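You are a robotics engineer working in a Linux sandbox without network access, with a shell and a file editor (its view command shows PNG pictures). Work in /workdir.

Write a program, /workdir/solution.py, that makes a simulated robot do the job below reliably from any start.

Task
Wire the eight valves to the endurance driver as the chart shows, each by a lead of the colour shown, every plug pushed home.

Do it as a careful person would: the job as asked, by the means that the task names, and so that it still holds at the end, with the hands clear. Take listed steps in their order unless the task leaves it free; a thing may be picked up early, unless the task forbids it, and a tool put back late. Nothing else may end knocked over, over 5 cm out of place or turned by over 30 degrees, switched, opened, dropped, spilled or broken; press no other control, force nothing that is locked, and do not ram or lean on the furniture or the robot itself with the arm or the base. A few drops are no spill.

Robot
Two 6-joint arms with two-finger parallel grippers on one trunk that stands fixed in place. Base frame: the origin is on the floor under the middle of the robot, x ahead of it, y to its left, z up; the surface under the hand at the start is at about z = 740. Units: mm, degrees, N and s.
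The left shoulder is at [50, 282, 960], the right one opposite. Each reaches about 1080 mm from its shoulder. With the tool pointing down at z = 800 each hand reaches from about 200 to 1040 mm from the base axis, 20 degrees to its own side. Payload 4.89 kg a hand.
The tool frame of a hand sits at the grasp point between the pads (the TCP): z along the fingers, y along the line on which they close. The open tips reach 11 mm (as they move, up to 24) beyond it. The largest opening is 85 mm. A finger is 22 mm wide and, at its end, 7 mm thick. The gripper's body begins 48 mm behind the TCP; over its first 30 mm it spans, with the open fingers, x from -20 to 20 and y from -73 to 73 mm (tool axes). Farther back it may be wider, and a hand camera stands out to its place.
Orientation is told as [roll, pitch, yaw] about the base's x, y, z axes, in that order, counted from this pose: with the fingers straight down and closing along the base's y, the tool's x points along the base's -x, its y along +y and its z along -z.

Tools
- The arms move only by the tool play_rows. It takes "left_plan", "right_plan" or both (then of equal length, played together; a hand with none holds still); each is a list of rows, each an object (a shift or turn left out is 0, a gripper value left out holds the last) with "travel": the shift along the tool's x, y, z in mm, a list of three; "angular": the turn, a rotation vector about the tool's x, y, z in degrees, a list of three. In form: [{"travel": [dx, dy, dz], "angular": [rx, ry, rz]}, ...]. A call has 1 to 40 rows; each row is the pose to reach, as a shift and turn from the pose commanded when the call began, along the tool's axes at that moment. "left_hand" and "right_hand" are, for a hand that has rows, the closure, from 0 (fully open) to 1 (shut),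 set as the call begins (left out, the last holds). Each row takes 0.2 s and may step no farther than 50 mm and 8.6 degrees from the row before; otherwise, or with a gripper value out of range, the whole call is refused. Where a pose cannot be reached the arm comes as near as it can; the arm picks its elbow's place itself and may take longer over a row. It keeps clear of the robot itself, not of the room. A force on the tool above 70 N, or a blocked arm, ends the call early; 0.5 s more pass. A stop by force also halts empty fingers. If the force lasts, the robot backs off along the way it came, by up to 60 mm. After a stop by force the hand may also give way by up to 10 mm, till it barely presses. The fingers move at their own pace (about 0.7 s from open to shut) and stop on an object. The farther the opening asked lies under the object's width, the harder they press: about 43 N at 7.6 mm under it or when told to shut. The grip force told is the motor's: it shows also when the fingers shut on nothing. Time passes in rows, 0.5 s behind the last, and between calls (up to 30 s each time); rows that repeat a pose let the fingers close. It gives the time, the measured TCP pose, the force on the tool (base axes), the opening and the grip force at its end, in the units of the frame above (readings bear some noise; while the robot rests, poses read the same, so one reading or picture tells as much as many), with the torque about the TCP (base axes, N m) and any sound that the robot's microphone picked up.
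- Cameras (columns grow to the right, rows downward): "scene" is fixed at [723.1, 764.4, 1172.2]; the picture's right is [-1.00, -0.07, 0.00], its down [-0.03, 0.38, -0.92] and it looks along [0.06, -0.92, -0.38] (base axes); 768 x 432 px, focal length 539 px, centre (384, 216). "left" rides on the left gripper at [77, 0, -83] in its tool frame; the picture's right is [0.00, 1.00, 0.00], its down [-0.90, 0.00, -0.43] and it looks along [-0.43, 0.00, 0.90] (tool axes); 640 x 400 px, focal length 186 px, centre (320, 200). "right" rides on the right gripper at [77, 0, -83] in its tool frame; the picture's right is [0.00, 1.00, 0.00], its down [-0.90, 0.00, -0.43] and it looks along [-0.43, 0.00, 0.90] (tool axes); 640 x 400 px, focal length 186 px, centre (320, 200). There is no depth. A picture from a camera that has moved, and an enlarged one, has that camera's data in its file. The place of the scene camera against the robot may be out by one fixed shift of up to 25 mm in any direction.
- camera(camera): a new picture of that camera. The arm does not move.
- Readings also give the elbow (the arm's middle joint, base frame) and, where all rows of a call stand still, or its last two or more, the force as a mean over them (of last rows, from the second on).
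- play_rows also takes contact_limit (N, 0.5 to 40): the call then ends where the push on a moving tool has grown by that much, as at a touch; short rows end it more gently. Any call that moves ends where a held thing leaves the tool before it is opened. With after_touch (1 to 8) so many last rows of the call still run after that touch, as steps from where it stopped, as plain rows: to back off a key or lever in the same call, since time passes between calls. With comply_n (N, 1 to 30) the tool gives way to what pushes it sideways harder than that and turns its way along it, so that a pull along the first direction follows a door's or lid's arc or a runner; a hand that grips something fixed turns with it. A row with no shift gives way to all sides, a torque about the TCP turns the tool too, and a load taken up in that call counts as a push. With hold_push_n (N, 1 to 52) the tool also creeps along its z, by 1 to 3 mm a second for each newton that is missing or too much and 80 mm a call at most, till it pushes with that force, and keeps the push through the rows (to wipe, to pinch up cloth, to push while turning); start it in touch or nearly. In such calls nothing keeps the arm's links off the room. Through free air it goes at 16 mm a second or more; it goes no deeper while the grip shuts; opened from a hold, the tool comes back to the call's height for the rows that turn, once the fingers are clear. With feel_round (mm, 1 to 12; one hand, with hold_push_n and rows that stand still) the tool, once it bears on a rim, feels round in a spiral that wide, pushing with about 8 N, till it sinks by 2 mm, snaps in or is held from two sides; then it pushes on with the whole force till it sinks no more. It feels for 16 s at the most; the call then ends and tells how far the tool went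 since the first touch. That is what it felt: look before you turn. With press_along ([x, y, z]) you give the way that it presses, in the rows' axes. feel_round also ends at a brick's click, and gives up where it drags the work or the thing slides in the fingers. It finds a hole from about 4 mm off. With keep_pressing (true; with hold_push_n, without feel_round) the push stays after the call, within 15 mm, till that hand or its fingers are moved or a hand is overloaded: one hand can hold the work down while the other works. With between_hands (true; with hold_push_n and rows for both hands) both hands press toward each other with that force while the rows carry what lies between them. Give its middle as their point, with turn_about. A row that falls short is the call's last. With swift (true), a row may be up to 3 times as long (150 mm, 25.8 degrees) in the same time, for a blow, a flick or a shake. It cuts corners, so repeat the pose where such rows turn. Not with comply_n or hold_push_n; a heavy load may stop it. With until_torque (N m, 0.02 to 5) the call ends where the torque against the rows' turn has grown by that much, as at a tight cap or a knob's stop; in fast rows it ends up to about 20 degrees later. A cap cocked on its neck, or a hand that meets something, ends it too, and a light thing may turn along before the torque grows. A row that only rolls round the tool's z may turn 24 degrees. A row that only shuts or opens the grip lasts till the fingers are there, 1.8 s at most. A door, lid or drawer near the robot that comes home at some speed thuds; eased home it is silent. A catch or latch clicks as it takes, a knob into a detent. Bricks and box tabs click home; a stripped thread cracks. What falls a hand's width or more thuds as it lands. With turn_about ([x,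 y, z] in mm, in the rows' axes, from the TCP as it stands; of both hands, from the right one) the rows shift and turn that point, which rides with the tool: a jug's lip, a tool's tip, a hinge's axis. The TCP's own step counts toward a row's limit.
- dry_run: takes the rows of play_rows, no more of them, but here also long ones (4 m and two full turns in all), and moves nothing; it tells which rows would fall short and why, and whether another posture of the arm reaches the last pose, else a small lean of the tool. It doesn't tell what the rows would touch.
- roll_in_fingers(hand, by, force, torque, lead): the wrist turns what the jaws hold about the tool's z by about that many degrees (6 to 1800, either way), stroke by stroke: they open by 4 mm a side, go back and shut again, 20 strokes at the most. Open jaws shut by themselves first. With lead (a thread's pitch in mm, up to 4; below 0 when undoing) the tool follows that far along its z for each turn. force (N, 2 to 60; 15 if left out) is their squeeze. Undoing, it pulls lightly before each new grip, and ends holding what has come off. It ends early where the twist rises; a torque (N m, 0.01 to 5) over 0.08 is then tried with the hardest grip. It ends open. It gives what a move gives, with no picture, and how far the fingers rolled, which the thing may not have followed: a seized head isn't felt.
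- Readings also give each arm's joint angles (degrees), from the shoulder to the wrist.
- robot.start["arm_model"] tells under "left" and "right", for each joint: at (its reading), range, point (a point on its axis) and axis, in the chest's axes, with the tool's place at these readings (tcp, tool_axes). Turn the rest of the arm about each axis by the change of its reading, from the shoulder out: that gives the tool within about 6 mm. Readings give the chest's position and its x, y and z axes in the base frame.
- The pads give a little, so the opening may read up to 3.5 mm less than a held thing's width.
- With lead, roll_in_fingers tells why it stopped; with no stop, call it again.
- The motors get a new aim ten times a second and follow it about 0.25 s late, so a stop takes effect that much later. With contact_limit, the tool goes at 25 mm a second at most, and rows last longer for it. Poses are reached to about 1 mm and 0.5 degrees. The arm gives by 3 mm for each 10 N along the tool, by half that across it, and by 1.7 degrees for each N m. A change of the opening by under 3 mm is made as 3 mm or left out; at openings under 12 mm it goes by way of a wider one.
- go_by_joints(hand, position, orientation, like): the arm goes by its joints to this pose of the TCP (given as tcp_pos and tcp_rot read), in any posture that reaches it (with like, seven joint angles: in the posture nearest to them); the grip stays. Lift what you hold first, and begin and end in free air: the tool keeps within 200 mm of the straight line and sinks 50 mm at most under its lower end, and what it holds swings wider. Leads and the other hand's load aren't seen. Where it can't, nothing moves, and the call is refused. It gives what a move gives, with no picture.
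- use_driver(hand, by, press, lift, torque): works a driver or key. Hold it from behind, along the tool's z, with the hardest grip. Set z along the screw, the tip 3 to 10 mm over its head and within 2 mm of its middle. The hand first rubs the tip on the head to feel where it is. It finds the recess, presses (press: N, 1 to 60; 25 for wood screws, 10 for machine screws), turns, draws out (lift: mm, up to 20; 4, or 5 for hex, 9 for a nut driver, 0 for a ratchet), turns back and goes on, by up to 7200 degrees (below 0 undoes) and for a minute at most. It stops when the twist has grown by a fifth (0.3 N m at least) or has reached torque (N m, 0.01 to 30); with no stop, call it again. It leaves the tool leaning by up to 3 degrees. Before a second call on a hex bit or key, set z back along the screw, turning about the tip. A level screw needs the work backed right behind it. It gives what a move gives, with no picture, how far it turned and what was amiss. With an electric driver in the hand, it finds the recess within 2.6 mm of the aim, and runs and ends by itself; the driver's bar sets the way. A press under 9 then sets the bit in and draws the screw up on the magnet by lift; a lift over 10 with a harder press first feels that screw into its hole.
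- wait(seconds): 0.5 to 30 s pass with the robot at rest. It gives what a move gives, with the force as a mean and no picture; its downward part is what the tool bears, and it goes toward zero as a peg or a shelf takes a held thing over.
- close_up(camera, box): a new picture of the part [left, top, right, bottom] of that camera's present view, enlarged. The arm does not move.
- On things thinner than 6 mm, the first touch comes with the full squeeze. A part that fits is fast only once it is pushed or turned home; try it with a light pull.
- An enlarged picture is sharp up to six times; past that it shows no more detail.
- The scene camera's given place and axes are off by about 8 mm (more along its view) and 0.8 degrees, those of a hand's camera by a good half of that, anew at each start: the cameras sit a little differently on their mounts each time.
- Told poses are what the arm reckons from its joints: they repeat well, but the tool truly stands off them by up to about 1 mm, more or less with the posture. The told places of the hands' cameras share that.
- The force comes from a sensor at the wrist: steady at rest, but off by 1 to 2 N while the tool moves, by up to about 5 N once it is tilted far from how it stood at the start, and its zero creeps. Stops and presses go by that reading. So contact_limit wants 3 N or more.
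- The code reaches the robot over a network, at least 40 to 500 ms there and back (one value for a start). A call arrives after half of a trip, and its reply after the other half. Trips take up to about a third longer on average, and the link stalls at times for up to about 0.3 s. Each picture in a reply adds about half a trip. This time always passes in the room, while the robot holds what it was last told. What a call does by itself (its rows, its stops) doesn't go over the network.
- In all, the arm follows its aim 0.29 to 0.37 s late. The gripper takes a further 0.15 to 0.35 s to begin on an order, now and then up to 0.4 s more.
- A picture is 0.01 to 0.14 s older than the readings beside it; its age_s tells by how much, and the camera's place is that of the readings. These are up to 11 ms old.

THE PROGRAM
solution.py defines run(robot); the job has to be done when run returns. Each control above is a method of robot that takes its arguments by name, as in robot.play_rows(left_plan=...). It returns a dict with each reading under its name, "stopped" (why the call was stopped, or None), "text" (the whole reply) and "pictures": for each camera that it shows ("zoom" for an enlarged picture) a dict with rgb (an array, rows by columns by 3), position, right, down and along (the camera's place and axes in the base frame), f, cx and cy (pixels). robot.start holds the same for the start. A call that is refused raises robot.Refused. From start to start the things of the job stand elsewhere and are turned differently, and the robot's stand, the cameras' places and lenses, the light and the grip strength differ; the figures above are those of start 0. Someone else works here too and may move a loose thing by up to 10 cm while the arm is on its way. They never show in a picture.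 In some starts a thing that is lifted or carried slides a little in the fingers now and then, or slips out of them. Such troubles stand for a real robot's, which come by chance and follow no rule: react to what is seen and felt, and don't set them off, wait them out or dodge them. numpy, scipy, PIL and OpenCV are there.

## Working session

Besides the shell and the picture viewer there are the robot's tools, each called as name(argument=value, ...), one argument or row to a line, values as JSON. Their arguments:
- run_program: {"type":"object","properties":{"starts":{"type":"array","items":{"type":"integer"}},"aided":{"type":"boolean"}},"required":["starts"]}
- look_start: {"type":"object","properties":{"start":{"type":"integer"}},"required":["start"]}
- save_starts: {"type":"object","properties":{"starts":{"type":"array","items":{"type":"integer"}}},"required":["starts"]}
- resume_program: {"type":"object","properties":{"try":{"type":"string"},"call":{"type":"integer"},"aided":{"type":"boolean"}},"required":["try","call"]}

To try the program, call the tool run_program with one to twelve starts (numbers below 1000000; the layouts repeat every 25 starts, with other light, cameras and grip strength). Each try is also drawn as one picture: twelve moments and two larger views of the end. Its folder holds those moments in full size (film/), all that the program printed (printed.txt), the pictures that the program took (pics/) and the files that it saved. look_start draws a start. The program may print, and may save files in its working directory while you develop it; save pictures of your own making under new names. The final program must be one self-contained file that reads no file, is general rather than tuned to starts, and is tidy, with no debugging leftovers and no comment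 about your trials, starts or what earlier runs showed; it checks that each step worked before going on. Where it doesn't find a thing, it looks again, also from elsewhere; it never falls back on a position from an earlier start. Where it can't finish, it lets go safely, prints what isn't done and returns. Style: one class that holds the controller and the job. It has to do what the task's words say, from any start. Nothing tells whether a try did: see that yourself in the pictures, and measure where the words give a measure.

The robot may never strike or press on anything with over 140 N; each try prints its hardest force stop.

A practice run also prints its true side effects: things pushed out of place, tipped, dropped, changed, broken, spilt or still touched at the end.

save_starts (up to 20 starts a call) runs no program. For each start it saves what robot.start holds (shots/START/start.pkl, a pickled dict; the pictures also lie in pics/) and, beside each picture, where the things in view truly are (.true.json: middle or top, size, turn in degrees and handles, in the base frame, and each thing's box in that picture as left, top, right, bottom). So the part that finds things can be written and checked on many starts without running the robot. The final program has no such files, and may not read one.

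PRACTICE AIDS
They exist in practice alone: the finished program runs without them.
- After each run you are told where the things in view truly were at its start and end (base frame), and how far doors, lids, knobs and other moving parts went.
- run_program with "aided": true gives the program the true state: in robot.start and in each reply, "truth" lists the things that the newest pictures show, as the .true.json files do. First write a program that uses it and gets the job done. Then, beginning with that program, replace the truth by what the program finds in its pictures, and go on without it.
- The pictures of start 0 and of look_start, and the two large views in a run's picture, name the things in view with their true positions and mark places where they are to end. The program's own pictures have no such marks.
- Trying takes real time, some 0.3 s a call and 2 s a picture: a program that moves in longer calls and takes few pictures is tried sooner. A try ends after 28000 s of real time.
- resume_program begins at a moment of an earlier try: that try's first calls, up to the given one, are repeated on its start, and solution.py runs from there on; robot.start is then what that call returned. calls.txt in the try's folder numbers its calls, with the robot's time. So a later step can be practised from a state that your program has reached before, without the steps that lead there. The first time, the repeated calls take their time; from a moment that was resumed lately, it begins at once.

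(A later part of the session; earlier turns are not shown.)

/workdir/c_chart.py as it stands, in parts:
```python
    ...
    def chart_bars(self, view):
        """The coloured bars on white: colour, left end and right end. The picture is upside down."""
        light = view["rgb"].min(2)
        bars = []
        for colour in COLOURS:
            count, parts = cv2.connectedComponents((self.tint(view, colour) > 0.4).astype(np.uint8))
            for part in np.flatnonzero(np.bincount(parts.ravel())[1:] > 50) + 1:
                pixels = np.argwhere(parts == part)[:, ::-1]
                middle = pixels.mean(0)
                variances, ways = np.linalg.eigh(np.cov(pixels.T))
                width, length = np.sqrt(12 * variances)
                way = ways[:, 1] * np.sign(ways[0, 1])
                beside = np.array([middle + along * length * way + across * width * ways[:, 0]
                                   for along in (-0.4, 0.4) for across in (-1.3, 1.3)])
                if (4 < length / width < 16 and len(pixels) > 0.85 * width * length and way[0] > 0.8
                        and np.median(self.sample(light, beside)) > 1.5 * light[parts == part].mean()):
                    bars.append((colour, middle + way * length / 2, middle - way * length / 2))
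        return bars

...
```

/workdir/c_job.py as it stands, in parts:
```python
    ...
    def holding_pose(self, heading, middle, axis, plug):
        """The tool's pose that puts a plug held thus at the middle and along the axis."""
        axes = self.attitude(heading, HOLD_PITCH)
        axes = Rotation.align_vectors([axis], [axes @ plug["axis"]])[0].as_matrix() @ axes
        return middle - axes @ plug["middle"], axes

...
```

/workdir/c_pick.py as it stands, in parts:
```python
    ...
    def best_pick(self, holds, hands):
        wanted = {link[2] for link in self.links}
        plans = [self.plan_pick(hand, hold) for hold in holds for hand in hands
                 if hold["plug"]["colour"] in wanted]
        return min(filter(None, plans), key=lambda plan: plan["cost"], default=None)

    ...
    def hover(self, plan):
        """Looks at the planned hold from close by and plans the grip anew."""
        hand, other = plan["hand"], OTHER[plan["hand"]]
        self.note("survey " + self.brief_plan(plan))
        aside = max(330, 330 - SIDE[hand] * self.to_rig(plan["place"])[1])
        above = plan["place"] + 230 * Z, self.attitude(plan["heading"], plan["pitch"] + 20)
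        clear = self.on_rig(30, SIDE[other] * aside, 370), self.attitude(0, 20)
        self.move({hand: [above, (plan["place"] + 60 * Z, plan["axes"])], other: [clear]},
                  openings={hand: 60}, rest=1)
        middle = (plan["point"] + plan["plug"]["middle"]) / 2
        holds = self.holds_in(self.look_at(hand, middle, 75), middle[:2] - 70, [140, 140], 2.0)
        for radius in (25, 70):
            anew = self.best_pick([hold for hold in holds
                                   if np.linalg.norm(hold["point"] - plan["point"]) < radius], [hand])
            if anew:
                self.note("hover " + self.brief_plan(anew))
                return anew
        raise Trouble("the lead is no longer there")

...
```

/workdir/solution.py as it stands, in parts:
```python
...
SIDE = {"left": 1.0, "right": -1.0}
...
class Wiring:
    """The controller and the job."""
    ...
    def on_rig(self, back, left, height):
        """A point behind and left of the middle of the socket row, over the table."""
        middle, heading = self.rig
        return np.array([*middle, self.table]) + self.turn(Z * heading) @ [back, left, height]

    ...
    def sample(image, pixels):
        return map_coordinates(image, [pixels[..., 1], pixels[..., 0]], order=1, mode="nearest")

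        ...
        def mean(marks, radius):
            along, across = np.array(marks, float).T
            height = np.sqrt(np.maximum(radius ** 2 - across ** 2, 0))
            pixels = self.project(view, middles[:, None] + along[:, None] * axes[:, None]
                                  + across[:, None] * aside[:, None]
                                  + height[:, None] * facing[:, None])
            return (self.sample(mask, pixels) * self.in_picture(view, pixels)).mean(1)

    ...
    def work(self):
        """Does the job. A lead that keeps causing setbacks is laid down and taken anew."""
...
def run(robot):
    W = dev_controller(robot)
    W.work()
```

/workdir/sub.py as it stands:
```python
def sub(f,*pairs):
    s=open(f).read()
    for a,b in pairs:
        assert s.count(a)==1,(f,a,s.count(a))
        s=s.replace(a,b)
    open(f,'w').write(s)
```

```bash
cd /workdir && cat c_job.py
```

```text
    # Handing over

    @staticmethod
    def ideal_hold(colour=None):
        return {"colour": colour, "middle": HOLD_PLACE, "axis": HOLD_AXIS, "along": 0,
                "ready": False}

    def holding_pose(self, heading, middle, axis, plug):
        """The tool's pose that puts a plug held thus at the middle and along the axis."""
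        axes = self.attitude(heading, HOLD_PITCH)
        axes = Rotation.align_vectors([axis], [axes @ plug["axis"]])[0].as_matrix() @ axes
        return middle - axes @ plug["middle"], axes

    def station(self, hand, aside, height):
        """A place over the free table, straight ahead of the robot."""
        return np.array([self.on_rig(125, 0, 0)[0], SIDE[hand] * aside, self.table + height])

    def offering(self, hand):
        """The tool's axes with which the cord leaves the held plug upward, toward the other hand.

        A cord that falls to that side is not twisted once the plugs stand side by side.
        """
        tail = self.held[hand]["axis"]
        pitch = 60 if tail[0] > 0 else 72 + 0.6 * np.degrees(np.arctan2(tail[2], -tail[0]))
        return (self.turn(X * SIDE[hand] * 20)
                @ self.attitude(-SIDE[hand] * 25, np.clip(pitch, 45, 75)))

    def hanging_offset(self, hand):
        """Where the free plug hangs from the offering hand."""
        plug, axes = self.held[hand], self.offering(hand)
        tail = axes @ plug["axis"]
        return (axes @ plug["middle"] + 45 * self.unit(tail * [1, 1, 0])
                - (333 - 45 * tail[2] - plug["along"]) * Z)

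    def hang_from(self, hand):
        """Lets the lead hang from this hand alone."""
        other, place = OTHER[hand], self.aim[hand][0]
        offset, axes = self.hanging_offset(hand), self.offering(hand)
        high = self.station(hand, abs(offset[1]), CATCH_HEIGHT - offset[2])
        high, _ = self.within_reach(hand, [(high - drop * Z, axes) for drop in range(0, 101, 10)])
        if other not in self.held:
            self.move({hand: [(place + max(0, high[2] - 150 - place[2]) * Z, axes), (high, axes)]},
                      speed=120, ramp=1.2)
            return
        if place[2] < self.aim[other][0][2] + 200:
            lower = self.held[other]
            low = self.holding_pose(-SIDE[other] * 25, high + offset + (10 + lower["along"]) * Z, Z,
                                    lower)
            self.move({hand: [(self.station(hand, 105, 440), axes), (high, axes)],
                       other: [(self.station(other, 105, 440), self.offering(other)), low]},
                      speed=120)
        drop = 35 + self.held.pop(other)["along"]
        self.grip(other, 70)
        place, axes = self.aim[other]
        self.move({other: [(place - 45 * self.unit(axes[:, 2] * [1, 1, 0]) - drop * Z, axes)]})

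    def sight_hanging(self, hand, plug, spreads):
        for spread in spreads:
            view = self.look_at(hand, plug["middle"], spread + 30)
            found = self.hanging_plug(view, plug["colour"], plug["middle"], spread)
            self.show(view, [found])
            self.note(f"hanging {self.brief(found)}")
            if found:
                return found
        raise Trouble("the hanging plug is not in sight")

    def await_rest(self, hand, plug, spreads, calm):
        """Watches the hanging plug until it swings by less than calm."""
        for _ in range(8):
            seen = [self.sight_hanging(hand, plug, spreads) for _ in range(3)]
            plug = dict(plug, middle=np.mean([one["middle"] for one in seen], 0),
                        axis=self.unit(np.mean([one["axis"] for one in seen], 0)))
            swing = np.ptp([one["middle"] for one in seen], axis=0).max()
            if swing < calm:
                break
            self.state = self.robot.wait(seconds=float(np.clip(2.5 * np.log(swing / 2), 1, 8)))
        return plug

    def catch(self, hand):
        """Takes the plug that hangs from the other hand."""
        other, heading = OTHER[hand], -SIDE[hand] * (25, 25, 50, 5)[self.setbacks % 4]
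        hold = self.ideal_hold(self.held[other]["colour"])
        plug = dict(hold, middle=self.aim[other][0] + self.hanging_offset(other), axis=Z)
        ahead = self.turn(Z * heading) @ X

        def before(distance, lean):
            slant = np.cross(Z, plug["axis"])
            axis = self.turn(self.unit(slant) * min(lean, self.angle(Z, plug["axis"]))) @ Z
            return {hand: [self.holding_pose(heading, plug["middle"] - distance * ahead, axis, hold)]}

        self.move(before(130, 0), openings={hand: 70}, rest=1)
        plug = self.await_rest(hand, plug, (80, 80, 130, 130), 25)
        self.move(before(55, 15), rest=1)
        plug = self.await_rest(hand, plug, (35, 60, 60), 4)
        lean = np.clip(self.angle(Z, plug["axis"]) - 12, 32, 50)
        self.travel(before(0, lean), speed=100, rest=1)
        expected, plug = plug["middle"], self.sight_hanging(hand, plug, (15, 35))
        if np.linalg.norm(plug["middle"] - expected) > 3:
            self.travel(before(0, lean), speed=50, rest=1)
        self.grip(hand, 0)
        if self.opening(hand) < CORD_GRIP:
            raise Trouble("the fingers missed the hanging plug")
        self.held[hand] = hold
        self.measure_held(hand)

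    def measure_held(self, hand):
        """Measures how the plug sits between the pads; it must sit well enough to go home."""
        plug = self.held[hand]
        plug["ready"] = False
        place, axes = self.pose(hand)
        camera = self.view_in_tool(hand)
        for radius in (30, 42):
            view = self.look_at(hand, place + axes @ (plug["middle"] - 5 * plug["axis"]), radius)
            view.update(place=camera["place"], axes=camera["axes"])
            found = self.gripped_plug(view, plug)
            self.show(view, [found], True)
            self.note(f"held {hand} {self.brief(found)} width {self.opening(hand)}")
            if (found and PLUG_GRIP < self.opening(hand) < WIDEST_GRIP
                    and np.linalg.norm(found["middle"] - HOLD_PLACE) < 7
                    and self.angle(found["axis"], self.turn(-6 * Y) @ HOLD_AXIS) < 18):
                plug.update(middle=found["middle"], axis=found["axis"], ready=True)
                return
        raise Trouble("the plug sits badly in the fingers")

    # Plugging in

    def seat_pose(self, hand, socket, back, left, height, lean=0.0, swivel=0.0):
        """The pose that holds the face of the plug's collar so far from the socket."""
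        frame = self.turn(Z * self.rig[1])
        middle = self.sockets[hand][socket] + frame @ [back, left, height - COLLAR_END]
        heading = self.rig[1] - SIDE[hand] * 15 * (socket in DRIVER) + swivel
        return self.holding_pose(heading, middle, frame @ self.turn(Y * lean) @ Z,
                                 self.held.get(hand, self.ideal_hold()))

    def push(self, hand, socket, back, left, swivel):
        """Pushes the plug down and tries it with a light pull; tells whether it is home."""
        def pose(height):
            return self.seat_pose(hand, socket, back, left, height, swivel=swivel)

        def press(height):
            self.glide({hand: [pose(height)]}, speed=15, ramp=0.2)
            self.note(f"push {socket} {back} {left} {height:.1f}: off {self.pose(hand)[0] - home} F {self.force(hand) - zero} {'snap' in self.state['text']}")
            return self.pose(hand)[0][2] - home[2]

        self.travel({hand: [pose(13.5)]}, speed=50, rest=1)
        zero, home = self.force(hand), self.seat_pose(hand, socket, 0, 0, 0, swivel=swivel)[0]
        for height in (3, -7, -11):
            short = press(height)
            if "snap" in self.state["text"] and short < 2.5:
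                offset = self.pose(hand)[0] - home
                if press(short + 1.5) < short + 1.1:
                    self.sockets[hand] += 0.4 * np.clip(offset, -1.5, 1.5)
                    return True
                break
            if short > 8.7 or self.force(hand)[2] - zero[2] > 26 or self.state["stopped"]:
                break
        self.travel({hand: [pose(16)]}, speed=30, ramp=0.2)
        return False

    def sweep(self, hand, socket, swivel):
        """Comes down anew and brushes any cord off the socket with the plug's pin."""
        self.travel({hand: [self.seat_pose(hand, socket, back, 0, height, swivel=swivel)
                            for back, height in ((0, 60), (-12, 60), (-12, 12.8))]}, speed=60)
        self.travel({hand: [self.seat_pose(hand, socket, 8, 0, 12.8, swivel=swivel)]},
                    speed=30, ramp=0.2)

    def plug_in(self, hand, socket):
        self.travel({hand: [self.seat_pose(hand, socket, 0, 0, 55)]}, speed=80)
        self.show(self.look_at(hand, self.sockets[hand][socket], 45), [])
        self.measure_held(hand)
        turned = 0
        for back, left, swivel in ((0, 0, 0), (-1.5, 0, 0), (1.5, 0, 0), (0, 0, 15), (0, 1.5, 15),
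                                   (0, -1.5, 15), (0, 0, -15), (-3, 0, -15), (3, 0, -15)):
            if swivel != turned:
                self.sweep(hand, socket, swivel)
                turned = swivel
            if self.push(hand, socket, back, left, swivel):
                self.plugged.add(socket)
                del self.held[hand]
                self.grip(hand, 23)
                self.withdraw(hand)
                return
            self.measure_held(hand)
        self.held[hand]["ready"] = False
        raise Trouble("the plug does not go home")

    def withdraw(self, hand):
        """Draws the open fingers back from a seated plug and moves the hand out of the way."""
        place, axes = self.aim[hand]
        clear = place - 140 * axes[:, 2]
        self.travel({hand: [(clear, axes)]}, speed=100)
        self.move({hand: [(clear + 60 * SIDE[hand] * Y + 60 * Z, axes),
                          (clear + 120 * SIDE[hand] * Y + 170 * Z, axes)]})

    def plug_valve(self, hand, link):
        """Brings both ends down leaning back, so that the cord falls behind the sockets."""
        other, (channel, valve, _) = OTHER[hand], link
        self.move({one: [(self.station(one, 105, 380),
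                          self.attitude(-SIDE[one] * 15, HOLD_PITCH - CARRY_LEAN))]
                   for one in HANDS}, speed=120)
        for one in HANDS:
            self.measure_held(one)
        self.snap("carry")
        aside = ROW_PLACES[valve] - ROW_PLACES[channel] + SIDE[other] * 180
        beside = [self.within_reach(other, [
            self.seat_pose(other, channel, 110 - 60 * ease, aside, height,
                           CARRY_LEAN - 15 * ease, -SIDE[other] * 15 * ease)
            for ease in np.linspace(0, 1, 5)]) for height in (165, 120)]
        self.move({hand: [self.seat_pose(hand, valve, 60, 0, 150, CARRY_LEAN),
                          self.seat_pose(hand, valve, 30, 0, 95)], other: beside}, speed=120)
        self.plug_in(hand, valve)

    def plug_driver(self, hand, link):
        self.move({hand: [self.seat_pose(hand, link[0], 60, 0, 95, CARRY_LEAN / 2)]}, speed=100)
        self.plug_in(hand, link[0])

    def unplug(self, hand, socket, colour):
        """Takes a seated end out again, so that the lead's other end can be caught anew."""
        other = OTHER[hand]
        if other in self.held:
            self.raise_held(170)
            place = self.sockets[hand][socket] + [110, SIDE[other] * 180, 135]
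            self.move({other: [(place, self.aim[other][1])]}, speed=100)
        else:
            self.stand_aside(other, self.sockets[hand][socket])
        height, swivel = ((0, 0), (0, 0), (4, -12), (0, 12), (4, 0))[self.setbacks % 5]
        place, axes = self.seat_pose(hand, socket, 0, 0, height, swivel=SIDE[hand] * swivel)
        clear = place - 120 * axes[:, 2]
        self.travel({hand: [(clear + 150 * Z, axes), (clear, axes)]}, openings={hand: 24})
        self.travel({hand: [(place - 25 * axes[:, 2], axes)]}, speed=100)
        if not self.glide({hand: [(place, axes)]}, speed=25, ramp=0.2, contact_limit=10):
            raise Trouble("the fingers do not get round the seated plug")
        self.grip(hand, 0)
        if self.opening(hand) > WIDEST_GRIP:
            self.grip(hand, 24)
            raise Trouble("the fingers did not close on the plug alone")
        self.plugged.remove(socket)
        if self.opening(hand) < PLUG_GRIP:
            self.grip(hand, 24)
            raise Trouble("the seated plug is gone")
        self.held[hand] = dict(self.ideal_hold(colour), middle=HOLD_PLACE - height * HOLD_AXIS,
                               ready=True)
        self.travel({hand: [(place + 25 * Z, axes)]}, speed=15, ramp=0.2)
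        self.raise_held(250 if other in self.held else 430)
        self.snap("unplugged")

    def inspect(self):
        """Looks whether all plugs still sit; a link with a loose end is opened again."""
        doubtful = set(self.plugged)
        for back, aside, height, pitch in ((-110, 170, 290, 40), (-150, 120, 230, 55),
                                           (-80, 240, 250, 35)):
            self.move(self.both(back, aside, height, 0, pitch), rest=1)
            for hand in HANDS:
                view = self.look_at(hand, self.on_rig(0, SIDE[hand] * 170, 75), 130)
                self.show(view, [])
                self.note("seated " + str({socket: round(float(self.seated_share(view, self.sockets[hand][socket])), 2) for socket in sorted(doubtful) if SIDE[hand] * ROW_PLACES[socket] > 0}))
                doubtful -= {socket for socket in doubtful
                             if self.seated_share(view, self.sockets[hand][socket]) > 0.7}
            if not doubtful:
                break
        self.plugged -= doubtful
        self.inspected = True
        self.snap("done")
        loose = [link for link in self.wired if doubtful & set(link[:2])]
        if loose:
            self.links = sorted(loose, key=lambda link: doubtful >= set(link[:2])) + self.links
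            self.wired = [link for link in self.wired if link not in loose]
            raise Trouble("a plug has come out")

    # Recovering

    def retreat(self, hand):
        """Takes an empty hand that is down at the work away along its fingers, then up."""
        place, axes = self.aim[hand]
        if place[2] < self.table + 220:
            heading = np.degrees(np.arctan2(-axes[0, 1], axes[1, 1]))
            clear = place - 130 * axes[:, 2] if axes[2, 2] > -0.85 else place + 90 * Z
            self.glide({hand: [(clear, axes)]}, speed=100)
            self.move({hand: [(np.array([*clear[:2], self.table + 290]),
                               self.attitude(heading, 35))]})

    def stand_aside(self, hand, point):
        """Moves an empty hand well to its own side of the point."""
        aside = max(300, 330 + SIDE[hand] * self.to_rig(point)[1])
        self.move({hand: [(self.on_rig(-40, SIDE[hand] * aside, 330), self.attitude(0, 35))]})

    def raise_held(self, height):
        """Takes the holding hands up together; a lead that has caught is left behind the rig."""
        lift = max(self.table + height - self.aim[hand][0][2] for hand in self.held)
        paths = {hand: [(self.aim[hand][0] + lift * Z, self.aim[hand][1])] for hand in self.held}
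        if lift > 10 and not self.glide(paths, speed=25, contact_limit=25):
            self.glide({hand: [(self.on_rig(150, self.to_rig(place)[1], 170), axes)]
                        for hand, (place, axes) in self.aim.items() if hand in self.held},
                       speed=25, contact_limit=25)
            self.let_go()
            raise Trouble("the lead has caught on something")
        self.aim.update({hand: self.pose(hand) for hand in paths if not self.arrived(hand)})

    def set_down(self):
        """Lays the held lead on the free table and lets go of it."""
        if len(self.held) == 2:
            self.hang_from(max(HANDS, key=lambda hand: self.aim[hand][0][2]))
        for hand in list(self.held):
            tethered = self.plugged & set(self.links[0][:2])
            left = self.to_rig(self.aim[hand][0])[1]
            self.stand_aside(OTHER[hand], self.aim[hand][0])
            over = self.on_rig(110 if tethered else 170, left, 190 if tethered else 330)
            down = self.on_rig(130 if tethered else 170, left + SIDE[hand] * 150 * (not tethered), 50)
            self.travel({hand: [(over, self.attitude(0, 35)), (down, self.attitude(0, 5))]},
                        speed=100)
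            self.let_go()
            self.retreat(hand)

    def let_go(self):
        hands, self.held = list(self.held), {}
        for hand in hands:
            self.grip(hand, 50)

    def regroup(self):
        """After a setback: notes what each hand still holds and takes the hands off the work."""
        self.state = self.robot.wait(seconds=1.5)
        self.aim = {hand: self.pose(hand) for hand in HANDS}
        held, self.held = self.held, {}
        for hand, plug in held.items():
            self.grip(hand, 0)
            plug["ready"] &= self.opening(hand) > PLUG_GRIP
        self.held = {hand: plug for hand, plug in held.items() if self.opening(hand) > CORD_GRIP}
        self.note(f"regroup {[self.opening(hand) for hand in HANDS]} {list(self.held)}")
        empty = [hand for hand in HANDS if hand not in self.held]
        for hand in empty:
            self.retreat(hand)
        if self.held and not self.plugged & set(self.links[0][:2]):
            for hand in empty:
                self.stand_aside(hand, self.aim[OTHER[hand]][0])
            self.raise_held(430 if empty else 200)

    # The whole job

    def step(self):
        """Does the next stage of the first open link."""
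        link = channel, valve, colour = self.links[0]
        outer, inner = HANDS if valve < channel else HANDS[::-1]
        ready = [hand for hand in self.held if self.held[hand]["ready"]]
        self.note(f"STEP {link} held {list(self.held)} ready {ready} plugged {sorted(self.plugged)}")
        if {channel, valve} <= self.plugged:
            self.wired.append(self.links.pop(0))
            self.inspected = False
        elif valve in self.plugged and inner in ready:
            self.plug_driver(inner, link)
        elif valve in self.plugged:
            self.unplug(outer, valve, colour)
        elif channel in self.plugged:
            self.unplug(inner, channel, colour)
        elif len(ready) == 2:
            self.plug_valve(outer, link)
        elif self.held:
            holder = max(ready or self.held, key=lambda hand: self.aim[hand][0][2])
            self.hang_from(holder)
            self.catch(OTHER[holder])
        else:
            self.pick()

    def carry_on(self):
        """Works from the present state to the end of the job, or to the next setback."""
        if not self.links and not self.wired:
            self.find_rig()
            self.measure_sockets()
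            self.read_chart()
        while self.links or not self.inspected:
            self.mark()
            if self.inspected:
                self.step()
            else:
                self.inspect()
                self.setbacks = 0

    def attempt(self, *stages):
        """Runs the stages in turn and tells whether all of them worked."""
        try:
            for stage in stages:
                stage()
        except (Trouble, ValueError, self.robot.Refused) as trouble:
            print("Setback:", trouble)
            self.note(f"TROUBLE {trouble!r} {[self.opening(hand) for hand in HANDS]}")
            self.snap("trouble")
            self.setbacks += 1
            return False
        return True

    def report(self):
        if not self.links and not self.wired:
            print("Not done: no valve is wired.")
        for channel, valve, colour in self.links:
            print(f"Not done: channel {DRIVER.index(channel) + 1} to valve "
                  f"{'ABCDEFGH'[VALVES.index(valve)]} with a {colour} lead.")
        if not self.inspected:
            print("Not done: the last check that every plug still sits.")

    def work(self):
        """Does the job. A lead that keeps causing setbacks is laid down and taken anew."""
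        recovery = []
        for _ in range(MOST_SETBACKS):
            if self.attempt(*recovery, self.carry_on):
                print("All eight valves are wired.")
                return
            recovery = [self.regroup] + [self.set_down] * (self.setbacks % 5 == 0)
        if not self.attempt(self.regroup, self.set_down):
            self.attempt(self.let_go, self.regroup)
        self.report()
```

```bash
cd /workdir && cat > mkfinal.py <<'EOF'
import re
parts = open('parts').read().split()
src = ''.join(open(f'c_{p}.py').read() for p in parts)
lines = [l for l in src.split('\n') if not re.match(r'\s*self\.(note|show|snap|mark)\(', l)]
src = '\n'.join(lines).rstrip('\n') + '\n\n\ndef run(robot):\n    Wiring(robot).work()\n'
open('solution.py', 'w').write(src)
for i, l in enumerate(src.split('\n')):
    if len(l) > 100: print('LONG', i + 1, len(l), l)
print(len(src.split('\n')), 'lines')
EOF
python mkfinal.py && python -c "import solution" && (python -m pyflakes solution.py 2>&1 | head); cat > lint.py <<'EOF'
import ast, re, sys
src = open('solution.py').read()
tree = ast.parse(src)
# unused module constants
for node in tree.body:
    if isinstance(node, ast.Assign):
        for t in node.targets:
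            for n in ast.walk(t):
                if isinstance(n, ast.Name) and len(re.findall(r'\b'+n.id+r'\b', src)) < 2: print('unused const', n.id)
cls = [n for n in tree.body if isinstance(n, ast.ClassDef) and n.name == 'Wiring'][0]
for f in cls.body:
    if isinstance(f, ast.FunctionDef):
        if f.name != '__init__' and not re.search(r'\.'+f.name+r'\b', src): print('unused method', f.name)
        st = {n.id for n in ast.walk(f) if isinstance(n, ast.Name) and isinstance(n.ctx, ast.Store)}
        ld = {n.id for n in ast.walk(f) if isinstance(n, ast.Name) and isinstance(n.ctx, ast.Load)}
        args = {a.arg for g in ast.walk(f) if isinstance(g, ast.FunctionDef) for a in g.args.args}
        for v in (st | args) - ld - {'_', 'self'}: print('unused local', f.name, v)
attrs = set(re.findall(r'self\.(\w+)', src))
defs = {f.name for f in cls.body if isinstance(f, ast.FunctionDef)}
print('attrs', sorted(attrs - defs))
EOF
python lint.py
```

```text
LONG 389 101         """The coloured bars on white: colour, left end and right end. The picture is upside down."""
LONG 403 103                         and np.median(self.sample(light, beside)) > 1.5 * light[parts == part].mean()):
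LONG 853 102                                    if np.linalg.norm(hold["point"] - plan["point"]) < radius], [hand])
LONG 977 102             return {hand: [self.holding_pose(heading, plug["middle"] - distance * ahead, axis, hold)]}
LONG 1187 102             down = self.on_rig(130 if tethered else 170, left + SIDE[hand] * 150 * (not tethered), 50)
1288 lines
python3.13: No module named pyflakes
unused local chart_bars count
attrs ['aim', 'held', 'inspected', 'links', 'missed', 'mount', 'mount_error', 'plugged', 'rig', 'robot', 'setbacks', 'sockets', 'start', 'state', 'table', 'wired']
```

```bash
cd /workdir && cat > e1.py <<'EOF'
from sub import sub
sub('c_chart.py',
 ('"""The coloured bars on white: colour, left end and right end. The picture is upside down."""',
  '"""The coloured bars on white in an upside-down picture: colour, left end, right end."""'),
 ('count, parts = cv2.connectedComponents((self.tint', '_, parts = cv2.connectedComponents((self.tint'),
 ('''                if (4 < length / width < 16 and len(pixels) > 0.85 * width * length and way[0] > 0.8
                        and np.median(self.sample(light, beside)) > 1.5 * light[parts == part].mean()):
''','''                ground = np.median(self.sample(light, beside))
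                if (4 < length / width < 16 and len(pixels) > 0.85 * width * length and way[0] > 0.8
                        and ground > 1.5 * light[parts == part].mean()):
'''))
sub('c_pick.py',
 ('''            anew = self.best_pick([hold for hold in holds
                                   if np.linalg.norm(hold["point"] - plan["point"]) < radius], [hand])
''','''            near = [one for one in holds if np.linalg.norm(one["point"] - plan["point"]) < radius]
            anew = self.best_pick(near, [hand])
'''))
sub('c_job.py',
 ('''            return {hand: [self.holding_pose(heading, plug["middle"] - distance * ahead, axis, hold)]}
''','''            middle = plug["middle"] - distance * ahead
            return {hand: [self.holding_pose(heading, middle, axis, hold)]}
'''),
 ('''            over = self.on_rig(110 if tethered else 170, left, 190 if tethered else 330)
            down = self.on_rig(130 if tethered else 170, left + SIDE[hand] * 150 * (not tethered), 50)
''','''            if tethered:
                over, down = self.on_rig(110, left, 190), self.on_rig(130, left, 50)
            else:
                over = self.on_rig(170, left, 330)
                down = self.on_rig(170, left + SIDE[hand] * 150, 50)
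'''),
 ('''            tethered = self.plugged & set(self.links[0][:2])
''',''),
 ('''            if tethered:
''','''            if self.plugged & set(self.links[0][:2]):
'''))
EOF
python e1.py && python mkfinal.py && python lint.py && python -c "import solution" && cp solution.py final_v6.py && grep -n "note\|snap\|show(" solution.py
```

```text
1292 lines
attrs ['aim', 'held', 'inspected', 'links', 'missed', 'mount', 'mount_error', 'plugged', 'rig', 'robot', 'setbacks', 'sockets', 'start', 'state', 'table', 'wired']
1036:            if "snap" in self.state["text"] and short < 2.5:
1203:        """After a setback: notes what each hand still holds and takes the hands off the work."""
```

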